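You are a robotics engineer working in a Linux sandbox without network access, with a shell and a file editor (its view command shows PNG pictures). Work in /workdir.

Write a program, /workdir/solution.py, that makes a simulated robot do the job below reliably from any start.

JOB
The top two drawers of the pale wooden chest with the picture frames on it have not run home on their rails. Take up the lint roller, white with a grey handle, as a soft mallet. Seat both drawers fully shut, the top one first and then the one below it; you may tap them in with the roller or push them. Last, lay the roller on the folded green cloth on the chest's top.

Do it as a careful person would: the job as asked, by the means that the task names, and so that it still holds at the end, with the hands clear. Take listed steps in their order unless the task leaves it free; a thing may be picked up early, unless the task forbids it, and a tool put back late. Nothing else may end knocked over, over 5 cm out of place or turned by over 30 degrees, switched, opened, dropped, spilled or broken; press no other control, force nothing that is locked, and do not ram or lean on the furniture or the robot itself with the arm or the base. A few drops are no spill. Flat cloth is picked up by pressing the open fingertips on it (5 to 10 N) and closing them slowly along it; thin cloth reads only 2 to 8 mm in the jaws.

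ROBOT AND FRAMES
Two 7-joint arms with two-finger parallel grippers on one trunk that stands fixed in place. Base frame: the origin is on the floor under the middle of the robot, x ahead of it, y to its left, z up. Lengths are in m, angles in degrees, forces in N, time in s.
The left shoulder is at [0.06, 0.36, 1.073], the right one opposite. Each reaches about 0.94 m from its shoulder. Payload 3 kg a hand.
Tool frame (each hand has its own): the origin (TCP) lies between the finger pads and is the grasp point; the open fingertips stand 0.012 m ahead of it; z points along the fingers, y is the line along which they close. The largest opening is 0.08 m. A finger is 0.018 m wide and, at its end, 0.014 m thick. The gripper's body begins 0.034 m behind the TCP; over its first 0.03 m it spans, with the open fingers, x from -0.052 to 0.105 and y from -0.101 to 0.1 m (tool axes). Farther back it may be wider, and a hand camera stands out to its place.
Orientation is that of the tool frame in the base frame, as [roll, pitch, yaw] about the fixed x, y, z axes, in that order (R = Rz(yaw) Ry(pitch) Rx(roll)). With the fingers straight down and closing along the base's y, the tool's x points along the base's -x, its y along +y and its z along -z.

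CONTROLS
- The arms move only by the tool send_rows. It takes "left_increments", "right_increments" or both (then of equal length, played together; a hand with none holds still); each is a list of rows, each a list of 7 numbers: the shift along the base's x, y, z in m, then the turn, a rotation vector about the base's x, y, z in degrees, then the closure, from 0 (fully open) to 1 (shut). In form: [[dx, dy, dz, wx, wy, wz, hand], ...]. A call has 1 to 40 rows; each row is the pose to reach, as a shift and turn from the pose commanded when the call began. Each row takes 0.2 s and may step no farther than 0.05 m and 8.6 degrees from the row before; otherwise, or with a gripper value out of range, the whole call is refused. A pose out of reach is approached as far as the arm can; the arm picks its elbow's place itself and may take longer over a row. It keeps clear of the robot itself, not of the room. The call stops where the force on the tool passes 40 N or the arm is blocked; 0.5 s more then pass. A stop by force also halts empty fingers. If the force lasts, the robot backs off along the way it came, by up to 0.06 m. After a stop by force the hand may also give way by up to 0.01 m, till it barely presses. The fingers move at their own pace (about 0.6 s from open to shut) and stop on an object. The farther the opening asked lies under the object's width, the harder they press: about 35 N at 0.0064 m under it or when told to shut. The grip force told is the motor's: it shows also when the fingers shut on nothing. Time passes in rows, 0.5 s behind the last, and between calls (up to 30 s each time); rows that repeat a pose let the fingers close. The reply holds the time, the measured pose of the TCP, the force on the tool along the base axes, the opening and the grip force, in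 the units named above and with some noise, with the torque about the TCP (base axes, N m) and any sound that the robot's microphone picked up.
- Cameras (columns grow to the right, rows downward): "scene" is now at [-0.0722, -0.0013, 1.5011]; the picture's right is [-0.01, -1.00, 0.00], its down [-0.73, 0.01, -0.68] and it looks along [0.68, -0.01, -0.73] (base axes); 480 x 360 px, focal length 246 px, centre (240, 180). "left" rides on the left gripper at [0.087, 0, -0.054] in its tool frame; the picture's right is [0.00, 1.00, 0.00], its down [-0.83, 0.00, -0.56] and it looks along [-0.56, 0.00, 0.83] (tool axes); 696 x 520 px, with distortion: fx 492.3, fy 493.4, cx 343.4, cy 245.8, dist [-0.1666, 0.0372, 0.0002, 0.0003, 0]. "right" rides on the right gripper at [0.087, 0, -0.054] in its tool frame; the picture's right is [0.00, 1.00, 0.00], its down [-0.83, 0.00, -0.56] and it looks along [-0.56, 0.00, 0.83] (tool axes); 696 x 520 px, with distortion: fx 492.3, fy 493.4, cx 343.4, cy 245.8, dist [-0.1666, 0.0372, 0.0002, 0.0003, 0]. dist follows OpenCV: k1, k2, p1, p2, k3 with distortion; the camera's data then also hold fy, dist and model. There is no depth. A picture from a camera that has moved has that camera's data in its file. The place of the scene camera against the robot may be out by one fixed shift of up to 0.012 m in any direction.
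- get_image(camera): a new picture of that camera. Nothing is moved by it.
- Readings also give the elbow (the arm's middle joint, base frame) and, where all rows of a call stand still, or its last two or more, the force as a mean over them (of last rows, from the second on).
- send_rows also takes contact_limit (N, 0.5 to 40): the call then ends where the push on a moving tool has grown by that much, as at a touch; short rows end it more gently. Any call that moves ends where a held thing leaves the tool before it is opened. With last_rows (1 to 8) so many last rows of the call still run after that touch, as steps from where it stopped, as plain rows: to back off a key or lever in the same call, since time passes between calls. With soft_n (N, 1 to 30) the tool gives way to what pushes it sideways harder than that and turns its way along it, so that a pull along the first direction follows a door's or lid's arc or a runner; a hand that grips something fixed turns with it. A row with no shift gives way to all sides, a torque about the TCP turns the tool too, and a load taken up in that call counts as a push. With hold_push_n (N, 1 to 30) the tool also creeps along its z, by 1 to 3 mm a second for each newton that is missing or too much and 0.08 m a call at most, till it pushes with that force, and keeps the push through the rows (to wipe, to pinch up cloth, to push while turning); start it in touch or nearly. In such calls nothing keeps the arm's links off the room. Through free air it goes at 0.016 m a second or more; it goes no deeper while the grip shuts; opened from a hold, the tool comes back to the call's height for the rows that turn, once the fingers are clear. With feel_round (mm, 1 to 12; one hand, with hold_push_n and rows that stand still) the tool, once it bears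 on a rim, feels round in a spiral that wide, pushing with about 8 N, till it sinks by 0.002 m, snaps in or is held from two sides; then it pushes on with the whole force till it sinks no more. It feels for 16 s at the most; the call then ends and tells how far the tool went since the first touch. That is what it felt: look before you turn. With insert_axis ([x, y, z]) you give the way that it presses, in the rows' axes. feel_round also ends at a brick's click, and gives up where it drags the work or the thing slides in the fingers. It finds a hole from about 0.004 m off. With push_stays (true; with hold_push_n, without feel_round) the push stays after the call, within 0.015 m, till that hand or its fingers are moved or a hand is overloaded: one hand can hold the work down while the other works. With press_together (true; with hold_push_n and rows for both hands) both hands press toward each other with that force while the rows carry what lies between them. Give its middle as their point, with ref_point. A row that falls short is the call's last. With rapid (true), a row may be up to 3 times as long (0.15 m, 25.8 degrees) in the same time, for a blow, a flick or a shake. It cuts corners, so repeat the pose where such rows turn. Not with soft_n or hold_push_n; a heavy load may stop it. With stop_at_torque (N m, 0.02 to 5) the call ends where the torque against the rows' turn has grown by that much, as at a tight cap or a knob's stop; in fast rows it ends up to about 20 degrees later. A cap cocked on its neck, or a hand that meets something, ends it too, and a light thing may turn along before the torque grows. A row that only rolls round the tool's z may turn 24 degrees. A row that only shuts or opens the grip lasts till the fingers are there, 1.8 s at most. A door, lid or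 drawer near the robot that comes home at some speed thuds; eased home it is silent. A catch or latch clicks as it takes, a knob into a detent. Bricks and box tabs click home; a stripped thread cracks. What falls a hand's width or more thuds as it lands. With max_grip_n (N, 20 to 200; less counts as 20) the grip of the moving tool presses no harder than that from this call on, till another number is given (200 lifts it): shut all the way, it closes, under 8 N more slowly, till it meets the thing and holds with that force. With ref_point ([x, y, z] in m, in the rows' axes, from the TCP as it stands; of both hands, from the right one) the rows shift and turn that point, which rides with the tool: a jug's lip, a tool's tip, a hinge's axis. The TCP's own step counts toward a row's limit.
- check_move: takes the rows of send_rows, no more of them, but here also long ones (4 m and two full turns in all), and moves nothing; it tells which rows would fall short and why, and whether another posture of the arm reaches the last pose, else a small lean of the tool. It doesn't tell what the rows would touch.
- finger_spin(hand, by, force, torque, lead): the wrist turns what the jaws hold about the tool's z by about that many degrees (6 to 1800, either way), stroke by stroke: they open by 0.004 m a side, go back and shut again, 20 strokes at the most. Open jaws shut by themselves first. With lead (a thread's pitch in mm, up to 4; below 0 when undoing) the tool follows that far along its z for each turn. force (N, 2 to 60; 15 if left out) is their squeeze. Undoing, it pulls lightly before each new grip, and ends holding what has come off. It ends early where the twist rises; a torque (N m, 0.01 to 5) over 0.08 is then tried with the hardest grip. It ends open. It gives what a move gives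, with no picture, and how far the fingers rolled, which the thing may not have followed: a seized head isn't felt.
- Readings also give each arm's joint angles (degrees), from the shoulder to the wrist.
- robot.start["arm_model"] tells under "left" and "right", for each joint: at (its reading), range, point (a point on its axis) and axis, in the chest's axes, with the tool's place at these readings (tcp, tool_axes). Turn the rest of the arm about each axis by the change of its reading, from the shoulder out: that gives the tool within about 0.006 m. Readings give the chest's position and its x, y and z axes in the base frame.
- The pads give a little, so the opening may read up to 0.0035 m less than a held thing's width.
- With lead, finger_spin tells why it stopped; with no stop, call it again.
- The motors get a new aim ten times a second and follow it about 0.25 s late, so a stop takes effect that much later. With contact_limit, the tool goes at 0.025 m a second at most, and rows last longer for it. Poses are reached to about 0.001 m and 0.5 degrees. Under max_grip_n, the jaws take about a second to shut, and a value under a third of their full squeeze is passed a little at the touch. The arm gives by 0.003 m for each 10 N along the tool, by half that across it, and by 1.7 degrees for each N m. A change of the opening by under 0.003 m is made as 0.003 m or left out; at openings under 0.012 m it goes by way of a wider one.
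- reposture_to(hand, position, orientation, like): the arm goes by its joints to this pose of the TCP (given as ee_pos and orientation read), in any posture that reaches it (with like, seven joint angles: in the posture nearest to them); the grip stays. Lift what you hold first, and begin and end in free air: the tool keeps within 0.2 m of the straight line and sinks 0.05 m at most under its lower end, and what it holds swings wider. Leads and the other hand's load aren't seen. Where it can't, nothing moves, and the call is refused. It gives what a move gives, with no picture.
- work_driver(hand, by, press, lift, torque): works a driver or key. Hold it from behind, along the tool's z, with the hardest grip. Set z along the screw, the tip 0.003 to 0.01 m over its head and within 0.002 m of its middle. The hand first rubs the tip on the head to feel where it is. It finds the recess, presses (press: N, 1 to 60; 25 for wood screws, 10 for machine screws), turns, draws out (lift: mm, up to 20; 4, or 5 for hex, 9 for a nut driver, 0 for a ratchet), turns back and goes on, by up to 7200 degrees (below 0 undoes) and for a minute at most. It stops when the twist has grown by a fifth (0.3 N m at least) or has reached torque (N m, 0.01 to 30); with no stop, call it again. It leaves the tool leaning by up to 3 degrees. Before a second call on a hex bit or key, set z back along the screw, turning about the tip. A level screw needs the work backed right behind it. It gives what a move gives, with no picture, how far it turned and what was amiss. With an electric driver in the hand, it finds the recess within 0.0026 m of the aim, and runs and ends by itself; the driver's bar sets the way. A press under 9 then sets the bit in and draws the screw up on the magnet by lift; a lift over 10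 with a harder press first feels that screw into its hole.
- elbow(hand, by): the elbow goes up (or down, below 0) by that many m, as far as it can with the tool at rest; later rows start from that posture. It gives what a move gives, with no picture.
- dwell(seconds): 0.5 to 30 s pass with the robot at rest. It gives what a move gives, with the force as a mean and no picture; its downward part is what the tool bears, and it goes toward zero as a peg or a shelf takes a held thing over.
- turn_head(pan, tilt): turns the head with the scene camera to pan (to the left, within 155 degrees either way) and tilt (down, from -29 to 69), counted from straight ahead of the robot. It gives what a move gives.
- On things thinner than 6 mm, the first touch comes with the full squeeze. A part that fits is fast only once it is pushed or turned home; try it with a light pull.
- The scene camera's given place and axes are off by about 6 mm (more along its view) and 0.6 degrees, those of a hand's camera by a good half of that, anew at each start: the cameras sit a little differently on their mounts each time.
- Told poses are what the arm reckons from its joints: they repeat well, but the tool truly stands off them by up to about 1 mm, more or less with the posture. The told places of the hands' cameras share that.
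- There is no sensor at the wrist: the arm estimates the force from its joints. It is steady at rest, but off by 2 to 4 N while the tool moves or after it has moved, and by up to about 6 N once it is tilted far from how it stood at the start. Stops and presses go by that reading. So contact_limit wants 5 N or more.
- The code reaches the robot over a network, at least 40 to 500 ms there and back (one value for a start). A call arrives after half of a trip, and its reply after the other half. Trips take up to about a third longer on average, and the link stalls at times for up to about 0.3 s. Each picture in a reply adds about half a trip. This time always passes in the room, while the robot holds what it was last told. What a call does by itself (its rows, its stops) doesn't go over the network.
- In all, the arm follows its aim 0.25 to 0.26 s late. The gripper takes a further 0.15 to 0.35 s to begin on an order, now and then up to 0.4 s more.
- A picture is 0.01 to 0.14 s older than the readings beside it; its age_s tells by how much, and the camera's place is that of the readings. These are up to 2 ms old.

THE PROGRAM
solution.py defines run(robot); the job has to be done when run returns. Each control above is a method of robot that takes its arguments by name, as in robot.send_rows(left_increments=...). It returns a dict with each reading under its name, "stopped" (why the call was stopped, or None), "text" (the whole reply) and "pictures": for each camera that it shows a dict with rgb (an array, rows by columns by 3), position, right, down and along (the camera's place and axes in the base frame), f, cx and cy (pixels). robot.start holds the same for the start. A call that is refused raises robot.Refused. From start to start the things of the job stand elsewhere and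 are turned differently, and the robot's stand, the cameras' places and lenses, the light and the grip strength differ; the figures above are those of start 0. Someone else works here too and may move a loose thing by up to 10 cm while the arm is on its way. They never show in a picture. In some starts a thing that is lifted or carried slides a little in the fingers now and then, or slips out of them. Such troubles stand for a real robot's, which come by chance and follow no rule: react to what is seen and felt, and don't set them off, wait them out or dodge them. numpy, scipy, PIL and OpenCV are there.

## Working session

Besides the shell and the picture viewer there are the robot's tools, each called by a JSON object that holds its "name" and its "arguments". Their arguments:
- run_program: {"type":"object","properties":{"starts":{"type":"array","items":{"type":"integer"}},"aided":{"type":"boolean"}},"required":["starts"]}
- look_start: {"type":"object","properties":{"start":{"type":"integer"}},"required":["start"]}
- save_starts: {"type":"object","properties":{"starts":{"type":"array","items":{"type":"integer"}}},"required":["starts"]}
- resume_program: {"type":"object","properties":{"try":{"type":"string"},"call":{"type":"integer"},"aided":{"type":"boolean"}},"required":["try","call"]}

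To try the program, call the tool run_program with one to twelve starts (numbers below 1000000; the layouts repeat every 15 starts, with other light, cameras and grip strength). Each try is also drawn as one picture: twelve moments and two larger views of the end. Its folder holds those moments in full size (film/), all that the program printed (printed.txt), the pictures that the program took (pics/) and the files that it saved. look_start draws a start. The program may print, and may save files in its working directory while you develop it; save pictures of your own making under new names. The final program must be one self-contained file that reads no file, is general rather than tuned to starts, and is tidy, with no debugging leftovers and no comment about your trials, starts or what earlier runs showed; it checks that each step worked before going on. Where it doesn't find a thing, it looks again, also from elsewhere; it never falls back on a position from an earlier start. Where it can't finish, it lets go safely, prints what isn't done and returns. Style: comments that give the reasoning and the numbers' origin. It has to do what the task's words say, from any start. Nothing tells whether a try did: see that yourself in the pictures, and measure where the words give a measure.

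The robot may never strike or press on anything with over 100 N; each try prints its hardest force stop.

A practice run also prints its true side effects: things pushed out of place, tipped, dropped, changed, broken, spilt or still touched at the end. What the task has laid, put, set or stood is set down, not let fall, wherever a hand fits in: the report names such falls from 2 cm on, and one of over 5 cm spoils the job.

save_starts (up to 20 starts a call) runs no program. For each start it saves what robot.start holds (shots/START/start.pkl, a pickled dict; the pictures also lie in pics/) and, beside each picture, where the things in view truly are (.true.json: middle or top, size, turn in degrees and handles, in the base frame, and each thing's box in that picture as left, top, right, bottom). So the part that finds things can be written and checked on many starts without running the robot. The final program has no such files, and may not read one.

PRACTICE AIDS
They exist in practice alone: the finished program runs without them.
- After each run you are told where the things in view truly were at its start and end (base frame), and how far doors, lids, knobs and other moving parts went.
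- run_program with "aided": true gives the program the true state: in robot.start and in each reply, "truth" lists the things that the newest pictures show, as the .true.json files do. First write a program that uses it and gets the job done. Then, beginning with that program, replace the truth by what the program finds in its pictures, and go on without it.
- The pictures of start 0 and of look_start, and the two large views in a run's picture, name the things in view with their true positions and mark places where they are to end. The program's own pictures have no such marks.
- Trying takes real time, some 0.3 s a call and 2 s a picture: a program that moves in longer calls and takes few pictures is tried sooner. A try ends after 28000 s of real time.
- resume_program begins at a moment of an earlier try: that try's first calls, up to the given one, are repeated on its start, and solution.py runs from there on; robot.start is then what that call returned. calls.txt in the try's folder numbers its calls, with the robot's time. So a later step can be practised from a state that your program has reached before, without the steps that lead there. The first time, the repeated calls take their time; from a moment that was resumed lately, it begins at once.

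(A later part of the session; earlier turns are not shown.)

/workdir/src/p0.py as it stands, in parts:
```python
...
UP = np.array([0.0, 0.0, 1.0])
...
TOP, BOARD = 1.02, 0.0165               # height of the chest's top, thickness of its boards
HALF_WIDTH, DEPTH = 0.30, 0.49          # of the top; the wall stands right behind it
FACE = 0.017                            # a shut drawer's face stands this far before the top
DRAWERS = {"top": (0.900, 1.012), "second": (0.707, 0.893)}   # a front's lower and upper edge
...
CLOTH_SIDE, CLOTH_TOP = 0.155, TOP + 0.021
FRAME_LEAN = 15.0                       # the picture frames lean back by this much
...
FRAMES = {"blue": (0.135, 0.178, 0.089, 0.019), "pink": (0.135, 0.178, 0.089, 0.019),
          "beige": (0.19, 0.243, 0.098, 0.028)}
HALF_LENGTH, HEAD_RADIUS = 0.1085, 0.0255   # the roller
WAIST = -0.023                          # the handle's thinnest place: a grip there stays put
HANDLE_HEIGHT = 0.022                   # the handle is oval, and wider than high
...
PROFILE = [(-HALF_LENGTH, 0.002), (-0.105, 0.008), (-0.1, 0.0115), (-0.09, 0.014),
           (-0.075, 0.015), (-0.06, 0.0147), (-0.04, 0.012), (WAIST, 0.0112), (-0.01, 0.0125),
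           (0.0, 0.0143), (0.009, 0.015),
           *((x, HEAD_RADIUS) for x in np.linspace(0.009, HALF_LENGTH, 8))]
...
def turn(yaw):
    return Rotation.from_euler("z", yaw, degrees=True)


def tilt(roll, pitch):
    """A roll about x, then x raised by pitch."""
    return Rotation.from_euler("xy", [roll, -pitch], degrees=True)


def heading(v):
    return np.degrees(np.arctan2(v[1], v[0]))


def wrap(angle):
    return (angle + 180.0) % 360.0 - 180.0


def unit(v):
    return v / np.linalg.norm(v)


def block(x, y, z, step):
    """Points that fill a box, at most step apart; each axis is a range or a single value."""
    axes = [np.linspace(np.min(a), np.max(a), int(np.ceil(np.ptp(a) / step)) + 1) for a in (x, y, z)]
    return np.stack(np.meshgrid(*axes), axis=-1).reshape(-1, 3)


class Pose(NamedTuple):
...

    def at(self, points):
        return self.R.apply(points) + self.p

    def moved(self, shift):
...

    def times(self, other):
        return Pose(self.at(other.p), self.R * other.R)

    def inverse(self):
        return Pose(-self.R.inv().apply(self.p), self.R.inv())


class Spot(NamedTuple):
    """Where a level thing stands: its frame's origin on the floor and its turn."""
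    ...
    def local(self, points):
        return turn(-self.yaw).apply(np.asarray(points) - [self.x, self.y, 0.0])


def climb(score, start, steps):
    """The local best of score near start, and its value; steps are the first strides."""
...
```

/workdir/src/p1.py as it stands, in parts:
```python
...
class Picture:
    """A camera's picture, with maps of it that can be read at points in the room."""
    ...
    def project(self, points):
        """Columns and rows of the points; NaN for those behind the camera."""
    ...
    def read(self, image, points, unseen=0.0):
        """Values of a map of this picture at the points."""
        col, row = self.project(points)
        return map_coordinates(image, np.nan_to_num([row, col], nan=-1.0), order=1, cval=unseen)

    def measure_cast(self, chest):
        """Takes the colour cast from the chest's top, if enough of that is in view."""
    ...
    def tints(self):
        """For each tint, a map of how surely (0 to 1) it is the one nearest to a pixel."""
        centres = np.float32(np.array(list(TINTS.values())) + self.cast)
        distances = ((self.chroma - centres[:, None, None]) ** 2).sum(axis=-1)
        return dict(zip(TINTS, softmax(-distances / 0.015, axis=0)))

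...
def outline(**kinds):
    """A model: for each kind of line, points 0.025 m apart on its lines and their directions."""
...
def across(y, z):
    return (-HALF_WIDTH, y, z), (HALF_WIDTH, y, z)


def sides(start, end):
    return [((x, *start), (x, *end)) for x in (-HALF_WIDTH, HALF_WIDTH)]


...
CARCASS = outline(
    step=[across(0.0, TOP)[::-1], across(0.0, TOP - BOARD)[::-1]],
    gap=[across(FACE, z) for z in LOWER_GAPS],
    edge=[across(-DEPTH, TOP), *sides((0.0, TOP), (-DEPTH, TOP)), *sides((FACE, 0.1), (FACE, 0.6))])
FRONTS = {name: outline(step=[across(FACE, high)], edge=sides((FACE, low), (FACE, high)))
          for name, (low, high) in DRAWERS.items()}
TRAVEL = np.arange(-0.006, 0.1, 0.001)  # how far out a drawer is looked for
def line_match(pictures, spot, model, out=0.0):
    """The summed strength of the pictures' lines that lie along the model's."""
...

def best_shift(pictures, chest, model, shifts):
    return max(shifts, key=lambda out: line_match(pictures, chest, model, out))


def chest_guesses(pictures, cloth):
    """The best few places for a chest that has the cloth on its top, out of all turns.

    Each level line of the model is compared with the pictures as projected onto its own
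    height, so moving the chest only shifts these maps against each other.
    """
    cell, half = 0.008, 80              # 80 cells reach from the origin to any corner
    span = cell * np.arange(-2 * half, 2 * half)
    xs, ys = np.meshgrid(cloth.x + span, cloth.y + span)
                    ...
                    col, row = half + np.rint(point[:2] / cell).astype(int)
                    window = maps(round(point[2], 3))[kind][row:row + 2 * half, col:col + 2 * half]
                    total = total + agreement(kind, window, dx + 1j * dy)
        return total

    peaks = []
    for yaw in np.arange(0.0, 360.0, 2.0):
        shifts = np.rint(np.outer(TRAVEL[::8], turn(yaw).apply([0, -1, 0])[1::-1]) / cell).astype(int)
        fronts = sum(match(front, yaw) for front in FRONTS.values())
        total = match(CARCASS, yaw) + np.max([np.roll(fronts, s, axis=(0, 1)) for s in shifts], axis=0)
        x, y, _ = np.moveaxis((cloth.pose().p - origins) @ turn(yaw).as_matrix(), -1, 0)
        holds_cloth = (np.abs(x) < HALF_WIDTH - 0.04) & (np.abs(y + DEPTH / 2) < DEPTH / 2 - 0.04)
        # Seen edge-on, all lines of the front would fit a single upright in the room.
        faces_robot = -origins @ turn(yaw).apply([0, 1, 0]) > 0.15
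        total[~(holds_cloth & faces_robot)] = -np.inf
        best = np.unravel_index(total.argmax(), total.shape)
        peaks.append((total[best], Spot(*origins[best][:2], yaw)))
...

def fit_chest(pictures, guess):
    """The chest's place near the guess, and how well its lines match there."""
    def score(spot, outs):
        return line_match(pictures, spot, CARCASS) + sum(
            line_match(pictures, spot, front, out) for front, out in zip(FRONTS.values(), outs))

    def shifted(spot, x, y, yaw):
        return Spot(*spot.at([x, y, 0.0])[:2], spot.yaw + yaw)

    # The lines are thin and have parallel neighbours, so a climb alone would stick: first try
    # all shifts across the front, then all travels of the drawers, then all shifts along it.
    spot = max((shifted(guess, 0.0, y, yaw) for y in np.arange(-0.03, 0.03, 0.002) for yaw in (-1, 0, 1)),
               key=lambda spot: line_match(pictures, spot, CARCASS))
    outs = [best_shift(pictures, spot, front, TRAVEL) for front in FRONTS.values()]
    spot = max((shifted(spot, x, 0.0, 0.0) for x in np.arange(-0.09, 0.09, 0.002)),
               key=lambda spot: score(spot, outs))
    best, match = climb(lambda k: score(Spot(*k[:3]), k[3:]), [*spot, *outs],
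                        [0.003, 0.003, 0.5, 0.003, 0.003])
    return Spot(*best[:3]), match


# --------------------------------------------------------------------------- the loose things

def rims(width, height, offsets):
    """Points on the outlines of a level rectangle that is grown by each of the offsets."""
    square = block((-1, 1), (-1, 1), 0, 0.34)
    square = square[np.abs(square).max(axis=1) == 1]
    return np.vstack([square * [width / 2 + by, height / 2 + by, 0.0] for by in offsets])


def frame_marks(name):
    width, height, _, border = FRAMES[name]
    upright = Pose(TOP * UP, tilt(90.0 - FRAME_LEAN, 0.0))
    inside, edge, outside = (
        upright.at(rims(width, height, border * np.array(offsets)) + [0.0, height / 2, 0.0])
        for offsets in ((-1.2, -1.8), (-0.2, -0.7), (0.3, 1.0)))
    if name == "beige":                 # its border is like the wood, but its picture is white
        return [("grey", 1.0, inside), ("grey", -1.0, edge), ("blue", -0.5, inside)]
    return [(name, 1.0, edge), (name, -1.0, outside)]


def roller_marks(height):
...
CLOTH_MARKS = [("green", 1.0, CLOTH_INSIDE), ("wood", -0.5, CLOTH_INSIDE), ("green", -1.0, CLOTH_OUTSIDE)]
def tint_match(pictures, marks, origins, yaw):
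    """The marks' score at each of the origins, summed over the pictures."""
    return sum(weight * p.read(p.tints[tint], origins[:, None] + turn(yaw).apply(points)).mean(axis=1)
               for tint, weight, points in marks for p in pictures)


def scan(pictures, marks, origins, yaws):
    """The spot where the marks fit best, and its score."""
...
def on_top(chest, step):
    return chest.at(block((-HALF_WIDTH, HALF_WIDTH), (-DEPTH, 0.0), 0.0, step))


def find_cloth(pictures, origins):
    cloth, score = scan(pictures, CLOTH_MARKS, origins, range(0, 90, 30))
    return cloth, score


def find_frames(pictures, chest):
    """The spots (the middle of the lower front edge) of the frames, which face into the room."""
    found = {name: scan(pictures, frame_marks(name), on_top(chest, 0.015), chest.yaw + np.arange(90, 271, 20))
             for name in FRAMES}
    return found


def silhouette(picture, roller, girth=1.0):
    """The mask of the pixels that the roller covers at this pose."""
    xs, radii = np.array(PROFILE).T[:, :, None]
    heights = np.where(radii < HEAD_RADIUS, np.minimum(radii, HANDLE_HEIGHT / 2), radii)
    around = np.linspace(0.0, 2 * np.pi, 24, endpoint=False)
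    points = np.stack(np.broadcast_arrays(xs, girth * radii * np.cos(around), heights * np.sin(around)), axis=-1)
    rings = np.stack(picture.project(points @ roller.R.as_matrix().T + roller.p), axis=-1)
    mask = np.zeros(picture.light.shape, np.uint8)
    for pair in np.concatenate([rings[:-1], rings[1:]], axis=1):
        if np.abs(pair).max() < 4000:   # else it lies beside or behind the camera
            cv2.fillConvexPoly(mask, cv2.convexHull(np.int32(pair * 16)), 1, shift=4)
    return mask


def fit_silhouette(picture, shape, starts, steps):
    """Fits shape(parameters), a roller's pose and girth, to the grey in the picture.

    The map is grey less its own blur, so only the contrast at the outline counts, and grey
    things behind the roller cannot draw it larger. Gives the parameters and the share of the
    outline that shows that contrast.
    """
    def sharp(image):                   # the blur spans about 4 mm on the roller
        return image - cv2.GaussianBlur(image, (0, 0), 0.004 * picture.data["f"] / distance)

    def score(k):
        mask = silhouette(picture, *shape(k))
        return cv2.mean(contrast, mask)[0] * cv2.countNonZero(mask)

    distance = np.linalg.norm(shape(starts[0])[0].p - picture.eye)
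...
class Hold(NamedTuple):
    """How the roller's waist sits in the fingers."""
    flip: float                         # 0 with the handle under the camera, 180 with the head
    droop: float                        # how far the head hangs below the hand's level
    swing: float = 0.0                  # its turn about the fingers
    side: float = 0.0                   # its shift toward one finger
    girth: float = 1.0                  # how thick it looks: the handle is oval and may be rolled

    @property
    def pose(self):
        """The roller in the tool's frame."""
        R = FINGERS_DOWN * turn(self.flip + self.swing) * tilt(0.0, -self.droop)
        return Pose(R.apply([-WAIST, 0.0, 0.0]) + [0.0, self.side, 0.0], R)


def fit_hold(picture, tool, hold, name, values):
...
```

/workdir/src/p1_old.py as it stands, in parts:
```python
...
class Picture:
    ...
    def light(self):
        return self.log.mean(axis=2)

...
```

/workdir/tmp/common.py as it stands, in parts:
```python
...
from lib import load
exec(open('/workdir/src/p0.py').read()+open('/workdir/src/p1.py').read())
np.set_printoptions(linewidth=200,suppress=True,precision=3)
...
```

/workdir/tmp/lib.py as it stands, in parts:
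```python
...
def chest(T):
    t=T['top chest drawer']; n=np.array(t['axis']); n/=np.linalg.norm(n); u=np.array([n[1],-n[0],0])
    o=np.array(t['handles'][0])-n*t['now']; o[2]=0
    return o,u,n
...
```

```bash
cd /workdir && python3 - <<'E'
s=open('src/p1.py').read()
# chest part
a=s.index('def best_shift('); b=s.index('def chest_guesses(')
s=s[:a]+s[b:]
a=s.index('def fit_chest('); b=s.index('# --------------------------------------------------------------------------- the loose things')
s=s[:a]+'''def fit_chest(pictures, guess):
    """How well the chest's lines match near the guess, and its place there."""
    def score(spot, outs):
        return line_match(pictures, spot, CARCASS) + sum(
            line_match(pictures, spot, front, out) for front, out in zip(FRONTS, outs))

    # The lines are thin and have parallel neighbours, so a climb alone would stick: first try
    # all shifts across the front, then all travels of the drawers, then all shifts along it.
    spot = max((guess.shifted(0.0, y, yaw) for y in np.arange(-0.03, 0.03, 0.002) for yaw in (-1, 0, 1)),
               key=lambda spot: line_match(pictures, spot, CARCASS))
    outs = [max(TRAVEL, key=lambda out: line_match(pictures, spot, front, out)) for front in FRONTS]
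    spot = max((spot.shifted(x, 0.0, 0.0) for x in np.arange(-0.09, 0.09, 0.002)),
               key=lambda spot: score(spot, outs))
    best, match = climb(lambda k: score(Spot(*k[:3]), k[3:]), [*spot, *outs], [0.003, 0.003, 0.5, 0.003, 0.003])
    return match, Spot(*best[:3])


def brightening(picture, chest, y, z):
    """How much brighter the picture gets outward over a line across the chest's front.

    Plain brightness places an edge without bias, and the median ignores an arm in the way.
    """
    line = block((-0.28, 0.28), y, z, 0.01)
    inner, outer = (np.exp(picture.read(picture.light, chest.at(line + [0.0, by, 0.0]))) for by in (-0.002, 0.002))
    return np.median(outer - inner)


def sighted(picture, chest):
    """The chest, shifted onto the top's lower front edge as this one camera sees it.

    Drawers that are measured against that are free of the error in the camera's mounting.
    """
    return min((chest.shifted(0.0, y, yaw) for y in np.arange(-0.02, 0.02, 0.0005) for yaw in np.arange(-1, 1.01, 0.1)),
               key=lambda spot: brightening(picture, spot, 0.0, TOP - BOARD))


def drawer_out(picture, chest, name):
    """How far the drawer stands out, by the upper edge of its face; good to about 2 mm."""
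    return max(TRAVEL, key=lambda out: brightening(picture, chest, FACE + out, DRAWERS[name][1]))


'''+s[b:]
s=s.replace('''FRONTS = {name: outline(step=[across(FACE, high)], edge=sides((FACE, low), (FACE, high)))
          for name, (low, high) in DRAWERS.items()}''','''FRONTS = [outline(step=[across(FACE, high)], edge=sides((FACE, low), (FACE, high)))
          for low, high in DRAWERS.values()]''').replace('for front in FRONTS.values())','for front in FRONTS)')
s=s.replace('''return [("grey", 1.0, inside), ("grey", -1.0, edge), ("blue", -0.5, inside)]''','''return [("grey", 1.0, inside), ("grey", -1.0, edge), ("wood", -0.5, inside), ("blue", -0.5, inside)]''')
a=s.index('def find_cloth(')
s=s[:a]+'''def find_cloth(pictures, origins):
    cloth, score = scan(pictures, CLOTH_MARKS, origins, range(0, 90, 30))
    return cloth if score > 0.5 else None


def find_frames(pictures, chest):
    """The frames in view, each by the middle of its lower front edge. They face into the room."""
    yaws = chest.yaw + np.arange(90, 271, 20)
    found = {name: scan(pictures, frame_marks(name), on_top(chest, 0.015), yaws) for name in FRAMES}
    return {name: spot for name, (spot, score) in found.items() if score > 0.15}


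def silhouette(picture, roller):
    """The mask of the pixels that the roller covers at this pose."""
    xs, widths = np.array(PROFILE).T[:, :, None]
    heights = np.where(widths < HEAD_RADIUS, np.minimum(widths, HANDLE_HEIGHT / 2), widths)
    around = np.linspace(0.0, 2 * np.pi, 24, endpoint=False)
    points = np.stack(np.broadcast_arrays(xs, widths * np.cos(around), heights * np.sin(around)), axis=-1)
    rings = np.stack(picture.project(points @ roller.R.as_matrix().T + roller.p), axis=-1)
    mask = np.zeros(picture.light.shape, np.uint8)
    for pair in np.concatenate([rings[:-1], rings[1:]], axis=1):
        if np.abs(pair).max() < 4000:   # else it lies beside or behind the camera
            cv2.fillConvexPoly(mask, cv2.convexHull(np.int32(pair * 16)), 1, shift=4)
    return mask


def fit_roller(picture, guess):
    """The lying roller's pose near the guess, and the share of its outline that shows there.

    The map is the grey less its own blur. So only the contrast at the outline counts, and
    grey things behind the roller cannot draw it toward them.
    """
    def sharp(image):                   # the blur spans about 4 mm on the roller
        return image - cv2.GaussianBlur(image, (0, 0), 0.004 * picture.data["f"] / distance)

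    def score(k):
        mask = silhouette(picture, Spot(*k).pose(guess.p[2]))
        return cv2.mean(contrast, mask)[0] * cv2.countNonZero(mask)

    distance = np.linalg.norm(guess.p - picture.eye)
    contrast = sharp(picture.tints["grey"])
    best = [*guess.p[:2], guess.yaw]
    for _ in range(2):                  # the second climb mends a simplex that collapsed early
        best, match = climb(score, best, [0.004, 0.004, 2.0])
    roller = Spot(*best).pose(guess.p[2])
    mask = np.float32(silhouette(picture, roller))
    return roller, match / max((mask * sharp(mask)).sum(), 1.0)


def over_cloth(cloth, point, margin=0.0):
    return np.abs(cloth.local(point)[:2]).max() < CLOTH_SIDE / 2 - margin


def find_roller(picture, chest, cloth):
    """The pose of the roller on the chest's top, or on the cloth if its head lies over that."""
    guess, score = scan([picture], roller_marks(TOP + HEAD_RADIUS), on_top(chest, 0.01), range(0, 360, 10))
    roller = guess.pose(TOP + HEAD_RADIUS)
    if over_cloth(cloth, roller.at(HEAD)):      # then it is higher, and nearer along the same ray
        ray = picture.eye - roller.p
        roller = roller.moved(ray / ray[2] * (CLOTH_TOP - TOP))
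    roller, share = fit_roller(picture, roller)
    # The roller scores near 1 and shows over half of its outline; other grey things show less.
    return roller if score > 0.6 and share > 0.35 else None


'''
open('src/p1.py','w').write(s)
s=open('src/p0.py').read()
s=s.replace('''    def at(self, points):
        return self.R.apply(points) + self.p
''','''    @property
    def yaw(self):
        return heading(self.R.apply([1.0, 0.0, 0.0]))

    def at(self, points):
        return self.R.apply(points) + self.p
''').replace('''        return turn(-self.yaw).apply(np.asarray(points) - [self.x, self.y, 0.0])
''','''        return self.pose().inverse().at(points)

    def shifted(self, x, y, yaw):
        return Spot(*self.at([x, y, 0.0])[:2], self.yaw + yaw)
''').replace('''WAIST = -0.023 ''','''HEAD = np.array([0.059, 0.0, 0.0])      # the middle of its head
WAIST = -0.023 ''')
s=s.replace('''    def times(self, other):
        return Pose(self.at(other.p), self.R * other.R)

''','')
open('src/p0.py','w').write(s)
E
cat > src/p2.py <<'E'
# --------------------------------------------------------------------------- the arms

FINGERS_DOWN = Rotation.from_euler("y", 180, degrees=True)
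CAMERA_AT, CAMERA_TILT = np.array([0.087, 0.0, -0.054]), 34.0   # a hand's camera on its tool
OPEN, HALF_OPEN, SHUT = 0.0, 0.35, 1.0  # half open leaves 0.014 m on each side of the waist
# The hand in its own frame: body, camera stalk, wrist and half open fingers.
HAND = np.vstack([block((-0.03, 0.03), (-0.102, 0.102), (-0.125, -0.034), 0.03),
                  block((-0.052, 0.112), (-0.018, 0.018), (-0.08, -0.045), 0.03),
                  block((-0.045, 0.045), (-0.045, 0.045), (-0.29, -0.125), 0.045),
                  block((-0.009, 0.009), (-0.04, 0.04), (-0.034, 0.012), 0.03)])
FULL_STRETCH = 0.705                    # from the shoulder to the wrist, with the elbow a little bent
WRIST_TURN = 150.0                      # the last joint's range to either side, less 14 to spare


class Setback(Exception):
    """A step has not worked, so the job has to take stock."""


class Arm:
    def __init__(self, robot, side, state):
        self.robot, self.side, self.state, self.closure = robot, side, state, OPEN
        model = robot.start["arm_model"][side]
        self.shoulder = np.array(model["point"][0]) + robot.start["chest position"]
        # The hand's turn, from straight out, in the middle of the last joint's range.
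        self.mid_turn = np.mean(model["range"][6]) * (1 if side == "left" else -1)

    @property
    def pose(self):
        return Pose(np.array(self.state[f"{self.side}_ee_pos"]),
                    Rotation.from_euler("xyz", self.state[f"{self.side}_orientation"], degrees=True))

    @property
    def gap(self):
        return self.state[f"{self.side}_finger_gap"]

    def homeward(self, point):
        """The level direction from a point to the shoulder."""
        return unit((self.shoulder - point) * [1.0, 1.0, 0.0])

    def mid_yaw(self, pose):
        return heading(pose.p - self.shoulder) + self.mid_turn

    def yaw_and_lean(self, pose):
        """The hand's turn about the vertical, counted so that it never passes the joint's stop."""
        R = pose.R * FINGERS_DOWN.inv()
        yaw = np.degrees(2 * np.arctan2(*R.as_quat()[2:]))
        middle = self.mid_yaw(pose)
        return np.array([middle + wrap(yaw - middle), *(turn(-yaw) * R).as_rotvec(degrees=True)])

    def path(self, way, step, spin=7.0, start=None):
        """Poses on straight lines through the way's, at most step and spin apart."""
        poses = []
        for a, b in zip([start or self.pose, *way], way):
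            from_a, to_b = self.yaw_and_lean(a), self.yaw_and_lean(b)
            count = int(max(np.linalg.norm(b.p - a.p) / step, np.linalg.norm(to_b - from_a) / spin)) + 1
            for t in np.arange(1, count + 1) / count:
                yaw, *lean = from_a + t * (to_b - from_a)
                poses.append(Pose(a.p + t * (b.p - a.p),
                                  turn(yaw) * Rotation.from_rotvec(lean, degrees=True) * FINGERS_DOWN))
        return poses

    def rows(self, poses):
        now = self.pose
        rows = [[*(pose.p - now.p), *(pose.R * now.R.inv()).as_rotvec(degrees=True), self.closure] for pose in poses]
        return {f"{self.side}_increments": np.array(rows).tolist()}

    def stretch(self, pose):
        """The distance from the shoulder to the wrist, 0.207 m behind and 0.088 m beside the TCP."""
        axis = pose.R.apply(UP)
        wrist = pose.p - 0.207 * axis - self.shoulder
        return np.hypot(np.linalg.norm(np.cross(wrist, axis)) - 0.088, wrist @ axis)

    def in_range(self, way):
        """A quick test of reach, for sorting out many ways."""
        return all(self.stretch(pose) < FULL_STRETCH
                   and abs(self.yaw_and_lean(pose)[0] - self.mid_yaw(pose)) < WRIST_TURN for pose in way)

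    def reaches(self, way):
        if not self.in_range(way):
            return False
        return "would fall short" not in self.robot.check_move(**self.rows(self.path(way, 0.4, 60.0)))["text"]

    def send(self, poses, **options):
        """Plays up to 40 poses in one call, and tells why that was stopped, if it was."""
        try:
            self.state.update(self.robot.send_rows(**self.rows(poses), **options))
        except self.robot.Refused as why:
            raise Setback(f"a move was refused ({why})") from why
        return self.state["stopped"]

    def go(self, way, step=0.03):
        """A move through free air, which has to arrive."""
        poses = self.path(way, step)
        for part in (poses[i:i + 40] for i in range(0, len(poses), 40)):
            stopped = self.send(part)
            if stopped or np.linalg.norm(self.pose.p - part[-1].p) > 0.015:
                raise Setback(f"the {self.side} hand did not arrive ({stopped or 'out of reach'})")

    def grip(self, closure):
        self.closure = closure
        self.send([self.pose] * 6)      # the fingers need up to 1.2 s, with their delay


def view(eye, target):
    """The hand's pose that puts its camera at the eye and aims it at the target."""
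    ray = target - eye
    lean = np.degrees(np.arctan2(np.hypot(*ray[:2]), -ray[2])) - CAMERA_TILT
    R = turn(heading(ray)) * tilt(0.0, lean) * FINGERS_DOWN
    return Pose(eye - R.apply(CAMERA_AT), R)


# The roller may pivot in the fingers at any time, head down, till its handle meets the hand.
# Rather than rely on how it sits, every move below allows for all of that.
MOST_DROOP = 25.0
REACH = HALF_LENGTH - WAIST             # from the grip to the end of the head


class Hold(NamedTuple):
    """How the hand holds the roller's waist."""
    flip: float                         # 0 with the handle under the camera, 180 with the head
    lean: float                         # the hand's lean toward the handle's tip

    def tool(self, waist, yaw, roll=0.0, pitch=0.0):
        """The hand's pose for the roller at this place and turn, with its head raised by pitch."""
        return Pose(waist, turn(yaw) * tilt(roll, pitch) * tilt(0.0, self.lean) * turn(self.flip) * FINGERS_DOWN)

    def body(self):
        """Points of the hand and of the roller, both as taken and drooping, in the hand's frame."""
        roller = block((-HALF_LENGTH - WAIST, REACH), *[(-HEAD_RADIUS, HEAD_RADIUS)] * 2, 0.052)
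        return np.vstack([HAND, *(Hold(self.flip, droop).tool(None, 0.0).R.inv().apply(roller)
                                  for droop in (self.lean, MOST_DROOP))])


# --------------------------------------------------------------------------- the job

CARRY = TOP + 0.12                      # at this height a fully drooping head clears the cloth
CLEAR = TOP + 0.22                      # here the hand's body passes over all frames
# High on the top drawer, so that a drooping head still misses the one below; and beside the knobs.
PUSH_HEIGHTS, PUSH_ASIDE = {"top": 0.992, "second": 0.845}, 0.12
PUSH_LIMITS = (28.0, 30.0, 34.0, 36.0)  # a drawer takes up to 25 N; the reading is good to 4 N
SEATED = 0.003                          # a shut drawer measures under this


class Job:
    def __init__(self, robot):
        self.robot, self.state = robot, dict(robot.start)
        self.arms = [Arm(robot, side, self.state) for side in ("left", "right")]
        self.casts, self.frames = {}, {}
        self.chest = self.cloth = self.hold = self.taken_at = None
        self.pushes = dict.fromkeys(DRAWERS, 0)
        self.seated = dict.fromkeys(DRAWERS, False)
        self.laid = False

    def look(self, camera):
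        self.state.update(self.robot.get_image(camera=camera))
        return Picture(self.state["pictures"][camera], self.casts.get(camera, 0.0))

    def at(self, aside, out, height):
        """A point of the chest's frame, with x counted toward the working arm."""
        return self.chest.at([aside * np.sign(self.chest.local(self.arm.shoulder)[0]), out, height])

    # ----------------------------------------------------------------------- looking

    def find_chest(self):
        """Finds the chest from afar, takes both hands' cameras to it and fits it from there."""
        pictures = [Picture(data) for data in self.robot.start["pictures"].values()]
        for pan in (None, 0, 40, -40, 80, -80):
            if pan is not None:
                self.robot.turn_head(pan=pan, tilt=40)
                pictures.append(self.look("scene"))
            cloth = find_cloth(pictures, block((0.1, 1.3), (-1.1, 1.1), 0.0, 0.025))
            if cloth is None:
                continue
            # The chest matches with 130 or more at either stage, half of that being chance.
            match, self.chest = max(fit_chest(pictures, guess) for guess in chest_guesses(pictures, cloth))
            if match < 100:
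                continue
            self.arm, self.watcher = sorted(self.arms, key=lambda arm: np.linalg.norm(arm.shoulder - cloth.pose().p))
            self.post_watcher()
            self.aim_at(self.at(0.17, -0.2, TOP))
            close = [self.look(self.watcher.side), self.look(self.arm.side)]
            match, self.chest = fit_chest(close, self.chest)
            if match > 110:
                self.front = sighted(close[0], self.chest)
                return
            pictures += close
        raise Setback("the chest with the green cloth was not found")

    def post_watcher(self):
        """Puts the idle hand's camera before and above the fronts, out of the other arm's way."""
        places = product(np.arange(-0.3, 0.61, 0.05), (0.52, 0.58), (1.38, 1.33))
        for place in sorted(places, key=lambda p: abs(p[0] + 0.05) + p[1] - p[2]):
            pose = view(self.at(*place), self.at(-0.05, 0.0, 0.97))
            roomy = np.linalg.norm((pose.p - self.watcher.shoulder)[:2]) > 0.28     # else it folds up
            if roomy and self.watcher.reaches([pose]):
                return self.watcher.go([pose])
        raise Setback("no place was found from which to watch the drawers")

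    def aim_at(self, target, swing=0.0):
        """Aims the working hand's camera at a point of the top, from where it sees half of that."""
        self.arm.closure = OPEN
        for back in (0.28, 0.34, 0.22, 0.40, 0.16):
            pose = view(target + back * turn(swing).apply(self.arm.homeward(target)) + 0.39 * UP, target)
            if self.arm.reaches([pose]):
                return self.arm.go([pose])

    def survey(self):
        """Finds the cloth, the frames and the roller, from other places too if need be."""
        self.withdraw()
        for aside, out, swing in ((0.17, -0.2, 0), (0.17, -0.1, 35), (0.17, -0.3, -35), (0.0, -0.15, 0), (-0.15, -0.2, 0)):
            self.aim_at(self.at(aside, out, TOP), swing)
            pictures = {camera: self.look(camera) for camera in (self.arm.side, self.watcher.side, "scene")}
            for camera, picture in pictures.items():
                picture.measure_cast(self.chest)
                self.casts[camera] = picture.cast
            own = pictures[self.arm.side]
            self.cloth = find_cloth([own], on_top(self.chest, 0.02)) or self.cloth
            roller = self.cloth and find_roller(own, self.chest, self.cloth)
            if roller:
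                self.frames |= find_frames(pictures.values(), self.chest)
                return roller
        raise Setback("the roller and the cloth were not both found on the chest")

    def stands_out(self, name):
        return drawer_out(self.look(self.watcher.side), self.front, name)

    # ----------------------------------------------------------------------- planning

    def crowding(self, body, way):
        """A cost for passing the frames or the wall nearer than 0.03 m; 6 at a touch."""
        points = np.vstack([pose.at(body) for pose in self.arm.path(way, 0.04, 20.0, start=way[0])])
        gaps = [self.chest.local(points)[:, 1].min() + DEPTH]
        for name, spot in self.frames.items():
            width, height, depth, _ = FRAMES[name]
            x, y, z = (spot.local(points) - TOP * UP).T
            before = z * np.tan(np.radians(FRAME_LEAN)) - y
            beyond = np.array([np.abs(x) - width / 2, np.maximum(before, y - depth), z - height])
            gaps.append((np.linalg.norm(beyond.clip(min=0.0), axis=0) + beyond.max(axis=0).clip(max=0.0)).min())
        return 200.0 * max(0.03 - min(gaps), 0.0)

    def turning_place(self, R):
        """Over the chest's near front corner, where the roller can be swung round freely."""
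        return Pose(self.at(0.23, 0.10, CARRY), R)

    def way_up(self, pose):
        """From among the things on the top to above them, drawing in to stay within reach."""
        return [pose.moved(-0.06 * pose.R.apply(UP)),
                pose.moved((CLEAR - pose.p[2]) * UP + 0.1 * self.arm.homeward(pose.p))]

    def pushing(self, hold, out, height):
        """The upright hand's pose with the roller's end this far before a shut drawer's face."""
        return hold.tool(self.at(PUSH_ASIDE, FACE + REACH + out, height), self.chest.yaw - 90.0, pitch=-hold.lean)

    def layings(self, hold):
        """Ways to lay the roller on the cloth, as (cost, poses), best first.

        The cloth may be at the end of the arm's reach; leaning the hand brings the wrist nearer.
        """
        ways, body = [], hold.body()
        for yaw, roll, pitch in product(range(0, 360, 15), (0, -10, 10, -20, 20), (0, 7, 14)):
            # The head bears the weight, so it goes nearer to the cloth's middle than the handle.
            waist = Spot(self.cloth.x, self.cloth.y, yaw).at([WAIST - 0.025, 0.0, CLOTH_TOP + HEAD_RADIUS])
            down = hold.tool(waist, yaw, roll, pitch)
            sag = REACH * np.sin(np.radians(MOST_DROOP - hold.lean - pitch))
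            way = [self.turning_place(down.R), down.moved(max(sag + 0.012, 0.04) * UP), down]
            if self.arm.in_range(way):
                off_diagonal = abs(wrap(4 * (yaw - self.cloth.yaw - 45.0))) / 360.0
                strain = 20.0 * max(self.arm.stretch(down) - 0.64, 0.0)
                room = max(self.crowding(body, way), self.crowding(HAND, [down, *self.way_up(down)]))
                ways.append(((roll / 10) ** 2 + pitch / 7 + off_diagonal + strain + room, way))
        return sorted(ways, key=lambda option: option[0])

    def plan_grasp(self, roller):
        """The hold and roll that keep best clear of the frames and suit the pushes and the laying."""
        options = []
        for flip, lean in product((0, 180), (0, 10, -10)):
            hold = Hold(flip, lean)
            layings = self.layings(hold)
            if not layings or not self.arm.in_range([self.pushing(hold, 0.0, z) for z in PUSH_HEIGHTS.values()]):
                continue
            for roll in (0, -8, 8, -16, 16):    # any more, and a fingertip would meet the top
                grasp = hold.tool(roller.at([WAIST, 0.0, 0.0]), roller.yaw, roll)
                room = max(self.crowding(HAND, [grasp, grasp.moved(0.09 * UP), self.way_up(grasp)[1]]),
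                           self.crowding(HAND, [grasp.moved(0.09 * UP), self.turning_place(grasp.R)]))
                cost = flip / 120 + abs(lean) / 7 + abs(roll) / 12 + layings[0][0] / 2 + room
                options.append((cost, hold, roll, grasp))
        for _, hold, roll, grasp in sorted(options, key=lambda option: option[0]):
            way = [self.way_up(grasp)[1], grasp.moved(0.09 * UP), grasp]
            if self.arm.reaches([*way, way[1], self.turning_place(grasp.R)]):
                return hold, roll, way
        raise Setback("the roller is out of reach")

    # ----------------------------------------------------------------------- handling

    @property
    def holding(self):
        return self.arm.closure == SHUT and self.arm.gap > 0.012    # half of the waist's width

    def carry(self, way, step=0.03):
        self.arm.go(way, step)
        if not self.holding:
            raise Setback("the roller has slipped out of the fingers")

    def withdraw(self):
        """Takes the hand, unturned, away from the drawers or up from the top."""
        if self.arm.closure == SHUT and not self.holding:
            self.arm.grip(HALF_OPEN)
        pose = self.arm.pose
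        if pose.p[2] < TOP:
            pose = Pose(self.at(PUSH_ASIDE, FACE + REACH + 0.1, pose.p[2]), pose.R)
            self.arm.go([pose, Pose(self.at(PUSH_ASIDE, FACE + REACH + 0.1, CARRY), pose.R)])
        elif self.holding:
            self.carry([pose.moved(max(CARRY - 0.02 - pose.p[2], 0.0) * UP), self.turning_place(pose.R)])
        elif pose.p[2] < CLEAR:
            self.arm.go(self.way_up(pose), 0.02)

    def check_roller(self, roller, least_share):
        """The roller's pose as the hand sees it now; someone may have moved it meanwhile."""
        seen, share = fit_roller(self.look(self.arm.side), roller)
        along, aside, _ = np.abs(roller.inverse().at(seen.at([WAIST, 0.0, 0.0])) - [WAIST, 0.0, 0.0])
        if share < least_share or along > 0.03 or aside > 0.012 or abs(wrap(seen.yaw - roller.yaw)) > 10.0:
            raise Setback("the roller is not where it was seen")
        return seen

    def take(self, roller):
        self.hold, roll, (over, near, _) = self.plan_grasp(roller)
        self.arm.closure = HALF_OPEN
        self.arm.go([over, near])
        roller = self.check_roller(roller, 0.25)
        grasp = self.hold.tool(roller.at([WAIST, 0.0, 0.0]), roller.yaw, roll)
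        self.arm.send(self.arm.path([grasp.moved(0.05 * UP), grasp], 0.004), contact_limit=8.0)
        if np.linalg.norm(self.arm.pose.p - grasp.p) > 0.008:       # the pads reach 0.012 m down
            raise Setback("the hand met something on its way down to the roller")
        self.check_roller(roller, 0.12)     # this close, only a piece of the outline shows
        self.arm.grip(SHUT)
        if not 0.017 < self.arm.gap < 0.0275:   # the waist reads 0.023, the rest of the handle 0.029
            self.arm.grip(HALF_OPEN)
            raise Setback("the fingers did not close on the roller's waist")
        self.taken_at, self.laid = self.arm.pose, False
        self.carry([grasp.moved(0.09 * UP)], 0.01)

    def shut(self, name):
        """Pushes a drawer till the force stops the hand and the picture shows it home."""
        def at(out):
            return self.pushing(self.hold, home + out, PUSH_HEIGHTS[name])

        home, out = 0.0, self.stands_out(name)
        while not self.seated[name] and self.pushes[name] < len(PUSH_LIMITS):
            if self.arm.pose.p[2] > TOP:        # still over the top: turn, then clear the drawers
                self.carry([self.turning_place(self.arm.pose.R), self.turning_place(at(0.0).R),
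                            self.pushing(self.hold, out + 0.03, CARRY)])
            self.carry([at(out + 0.03)])
            # One call from free air, so that the limit counts from no force. The stop comes
            # 0.25 s late, so the last 0.015 m, where the drawer may be home, go at 6 mm a second.
            slow = self.arm.path([at(-0.015)], 0.0013, start=at(0.015))
            quick = self.arm.path([at(0.015)], (out + 0.015) / 14.5)
            stopped = self.arm.send(quick + slow, contact_limit=PUSH_LIMITS[self.pushes[name]])
            self.pushes[name] += 1
            end = self.chest.local(self.arm.pose.p)[1] - FACE - REACH
            self.carry([self.pushing(self.hold, max(end, 0.0) + 0.08, PUSH_HEIGHTS[name])])
            out = self.stands_out(name)
            self.seated[name] = bool(stopped) and out < SEATED
            home = end - out                    # where the hand will be once this drawer is home
        return self.seated[name]

    def set_down(self, pose):
        """Lowers the roller till it lies level at this pose of the hand, and lets go."""
        self.arm.send(self.arm.path([pose.moved(0.02 * UP)], 0.004) +
                      self.arm.path([pose.moved(-0.014 * UP)], 0.002, start=pose.moved(0.02 * UP)), contact_limit=6.0)
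        for limit in (16.0, 24.0):      # a drooping head touches early; about 8 N pivots it back
            if self.holding and self.arm.pose.p[2] > pose.p[2] + 0.005:
                self.arm.send(self.arm.path([pose], 0.0025), contact_limit=limit)
        if self.holding and self.arm.pose.p[2] > pose.p[2] + 0.012:
            raise Setback("something is in the way of setting the roller down")
        self.arm.grip(HALF_OPEN)

    def cloth_has_moved(self):
        """Looks past the held roller; only a clearly better match elsewhere counts."""
        pictures = [self.look(arm.side) for arm in self.arms]
        cloth, score = scan(pictures, CLOTH_MARKS, on_top(self.chest, 0.015), self.cloth.yaw + np.array([0, -25, 25]))
        before = tint_match(pictures, CLOTH_MARKS, self.cloth.pose().p[None], self.cloth.yaw)[0]
        moved = score > before + 0.25 and np.hypot(cloth.x - self.cloth.x, cloth.y - self.cloth.y) > 0.02
        if moved:
            self.cloth = cloth
        return moved

    def lay(self):
        self.withdraw()
        self.carry([self.turning_place(self.arm.pose.R)])
        way = next((way for _, way in self.layings(self.hold) if self.arm.reaches(way)), None)
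        if way is None:
            raise Setback("the cloth is out of reach")
        self.carry(way[:2])
        if self.cloth_has_moved():
            raise Setback("the cloth is not where it was seen")
        self.set_down(way[2])
        self.laid = True

    # ----------------------------------------------------------------------- the whole

    def undone(self, roller):
        """What the pictures do not show as done."""
        for name in DRAWERS:
            self.seated[name] &= self.stands_out(name) < SEATED
        on_cloth = self.laid and roller and all(over_cloth(self.cloth, point, 0.012) for point in (roller.p, roller.at(HEAD)))
        return ([f"shutting the {name} drawer" for name in DRAWERS if not self.seated[name]]
                + ["laying the roller on the cloth"] * (not on_cloth))

    def work(self):
        """Goes on from whatever state the things are found in. Gives what is left undone."""
        self.find_chest()
        for _ in range(8):
            try:
                if self.holding:
                    self.withdraw()
                else:
                    roller = self.survey()
                    if not self.undone(roller):
                        return []
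                    self.take(roller)
                all(self.shut(name) for name in DRAWERS)
                self.lay()
            except Setback as why:
                print(f"Setback: {why}.")
        return ["?"]


def run(robot):
    print("Not done:", Job(robot).work())
E
cat > src/dev.py <<'E'


# ---- development logging (not part of the final program)
import pickle, builtins, time, traceback
def _log(*a): builtins.print(*a, file=open('log.txt', 'a'))
_pics = []
def _fmt(v):
    if isinstance(v, Pose): return f'P({np.round(v.p,3).tolist()},{v.yaw:.0f})'
    if isinstance(v, Spot): return f'S({v.x:.3f},{v.y:.3f},{v.yaw:.1f})'
    if isinstance(v, Hold): return str(tuple(v))
    if isinstance(v, (float, np.floating)): return f'{v:.4f}'
    if isinstance(v, dict): return '{' + ', '.join(f'{k}:{_fmt(x)}' for k, x in v.items()) + '}'
    if isinstance(v, (list, tuple)): return '[' + ', '.join(map(_fmt, v[:4])) + ']'
    return str(v)[:100]
def _trace(owner, name, show=True):
    f = owner[name] if isinstance(owner, dict) else getattr(owner, name)
    def g(*a, **k):
        if not show: _log('>', name, *[x for x in a if isinstance(x, str)])
        t = time.process_time(); r = f(*a, **k)
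        if show: _log('  ', name, *[x for x in a if isinstance(x, str)], '->', _fmt(r), f'{time.process_time()-t:.1f}s')
        return r
    if isinstance(owner, dict): owner[name] = g
    else: setattr(owner, name, g)
for _n in ('find_cloth', 'fit_chest', 'find_frames', 'fit_roller', 'drawer_out'): _trace(globals(), _n)
for _n in ('survey', 'take', 'shut', 'lay', 'set_down', 'withdraw'): _trace(Job, _n, False)
for _n in ('plan_grasp', 'cloth_has_moved'): _trace(Job, _n)
_send, _look, _run, _layings = Arm.send, Job.look, run, Job.layings
def _s(self, poses, **o):
    r = _send(self, poses, **o); st = self.state; s = self.side
    _log(f"     {s[0]} t{st['time']} n{len(poses)} {o.get('contact_limit','')} p {st[s+'_ee_pos']} e {np.round((self.pose.p-poses[-1].p)*1000).astype(int).tolist()} F {st[s+'_force']} gap {self.gap} q7 {st[s+'_joint angles'][6]}", (r or '')[:80])
    return r
def _l(self, cam):
    p = _look(self, cam); _pics.append((cam, p.data, {k: v for k, v in self.state.items() if k not in ('pictures', 'arm_model')})); _log('     pic', len(_pics) - 1, cam); return p
def _ly(self, hold):
    r = _layings(self, hold); _log('   layings', tuple(hold), len(r), r and f'{r[0][0]:.2f}'); return r
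Arm.send, Job.look, Job.layings = _s, _l, _ly
def print(*a): builtins.print(*a); _log('!!', *a)
def run(robot):
    try: _run(robot)
    finally: pickle.dump(_pics, open('pics.pkl', 'wb'))
E
cat > build.sh <<'E'
#!/bin/sh
cd /workdir
if [ "$1" = dev ]; then cat src/p0.py src/p1.py src/p2.py src/dev.py > solution.py; else cat src/p0.py src/p1.py src/p2.py > solution.py; fi
python3 -c "import solution" && wc -l solution.py; rm -rf __pycache__
E
chmod +x build.sh && ./build.sh dev
```

```text
926 solution.py
```

{"name": "run_program", "arguments": {"starts": [0,24]}}

```text
start 0: the program ran to its end; ended at 328 s after 169 calls; force stops 0; side effects: none; picture: runs/007_start0/film.png
truly, at the start (base frame, m): lint roller middle [0.585, -0.008, 1.046], turned 42.0 degrees; top chest drawer middle [0.762, 0.089, 0.944], slid to 0.05 (shut 0.0, open 0.36); fourth chest drawer middle [0.758, 0.094, 0.784], slid to 0.05 (shut 0.0, open 0.36); folded cleaning cloth middle [0.749, -0.222, 1.03], turned -168.0 degrees; photo frame middle [0.793, 0.023, 1.109], turned -93.0 degrees
truly, at the end (base frame, m): lint roller middle [0.721, -0.208, 1.066], turned -47.0 degrees; top chest drawer middle [0.798, 0.054, 0.944], slid to -0.0 (shut 0.0, open 0.36); fourth chest drawer middle [0.758, 0.094, 0.784], slid to 0.05 (shut 0.0, open 0.36); folded cleaning cloth middle [0.749, -0.222, 1.03], turned -168.0 degrees; pinned note middle [0.696, -0.288, 0.867], its own corners [[0.643, -0.271, 0.86], [0.718, -0.325, 0.823], [0.74, -0.323, 0.891], [0.67, -0.254, 0.912]], 39% lying open; photo frame middle [0.793, 0.023, 1.109], turned -93.0 degrees; pinned note middle [0.57, -0.158, 0.815], its own corners [[0.472, -0.093, 0.698], [0.65, -0.254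, 0.701], [0.654, -0.238, 0.939], [0.484, -0.068, 0.931]], 10% lying open; photo frame middle [0.999, -0.039, 1.141], turned -97.0 degrees; paper tape roll middle [0.602, -0.015, 0.752], turned -138.0 degrees; paper tape roll middle [0.657, 0.039, 0.752], turned -134.0 degrees; paper tape roll middle [0.708, 0.09, 0.752], turned -131.0 degrees
truly, parts that move: top chest drawer slides from 0 (shut) to 360 (open) mm: 50 at the start, -0 to 50 on the way, -0 at the end; fourth chest drawer slides from 0 (shut) to 360 (open) mm: 50 at the start, 50 to 50 on the way, 50 at the end
Setback: the right hand did not arrive (out of reach).
Setback: the right hand did not arrive (out of reach).
Not done: ['?']

start 24: the program ran to its end; ended at 416 s after 206 calls; force stops 0; side effects: none; picture: runs/007_start24/film.png
truly, at the start (base frame, m): lint roller middle [0.583, -0.053, 1.046], turned 45.0 degrees; top chest drawer middle [0.762, 0.089, 0.944], slid to 0.05 (shut 0.0, open 0.36); fourth chest drawer middle [0.758, 0.093, 0.784], slid to 0.05 (shut 0.0, open 0.36); folded cleaning cloth middle [0.735, -0.205, 1.03], turned -138.0 degrees; photo frame middle [0.786, 0.016, 1.109], turned -93.0 degrees; colouring pencil middle [0.675, 0.08, 0.931], turned -136.0 degrees; colouring pencil middle [0.688, 0.098, 0.931], turned -135.0 degrees; photo frame middle [0.92, 0.206, 1.109], turned -83.0 degrees
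truly, at the end (base frame, m): lint roller middle [0.74, -0.229, 1.066], turned 90.0 degrees; top chest drawer middle [0.798, 0.054, 0.944], slid to -0.0 (shut 0.0, open 0.36); fourth chest drawer middle [0.758, 0.093, 0.784], slid to 0.05 (shut 0.0, open 0.36); folded cleaning cloth middle [0.735, -0.205, 1.03], turned -138.0 degrees; pinned note middle [0.696, -0.288, 0.867], its own corners [[0.643, -0.271, 0.86], [0.717, -0.325, 0.823], [0.739, -0.324, 0.891], [0.67, -0.255, 0.912]], 39% lying open; photo frame middle [0.786, 0.016, 1.109], turned -93.0 degrees; pinned note middle [0.57, -0.158, 0.815], its own corners [[0.472, -0.093, 0.698], [0.65, -0.254, 0.701], [0.654, -0.238, 0.939], [0.484, -0.068, 0.931]], 10% lying open; photo frame middle [0.992, -0.047, 1.141], turned -97.0 degrees; paper tape roll middle [0.602, -0.015, 0.752], turned -138.0 degrees; duster middle [0.486, -0.461, 0.78], its own corners [[0.402, -0.53, 0.788], [0.572, -0.421, 0.789], [0.553, -0.379, 0.768], [0.385, -0.491, 0.771]], 25% lying open; paper tape roll middle [0.657, 0.039, 0.752], turned -134.0 degrees
truly, parts that move: top chest drawer slides from 0 (shut) to 360 (open) mm: 50 at the start, -0 to 50 on the way, -0 at the end; fourth chest drawer slides from 0 (shut) to 360 (open) mm: 50 at the start, 50 to 50 on the way, 50 at the end
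Setback: the right hand did not arrive (stopped in row 7 (right hand): the held thing left the tool; the commanded pose is now the measured one).
Not done: ['?']
```

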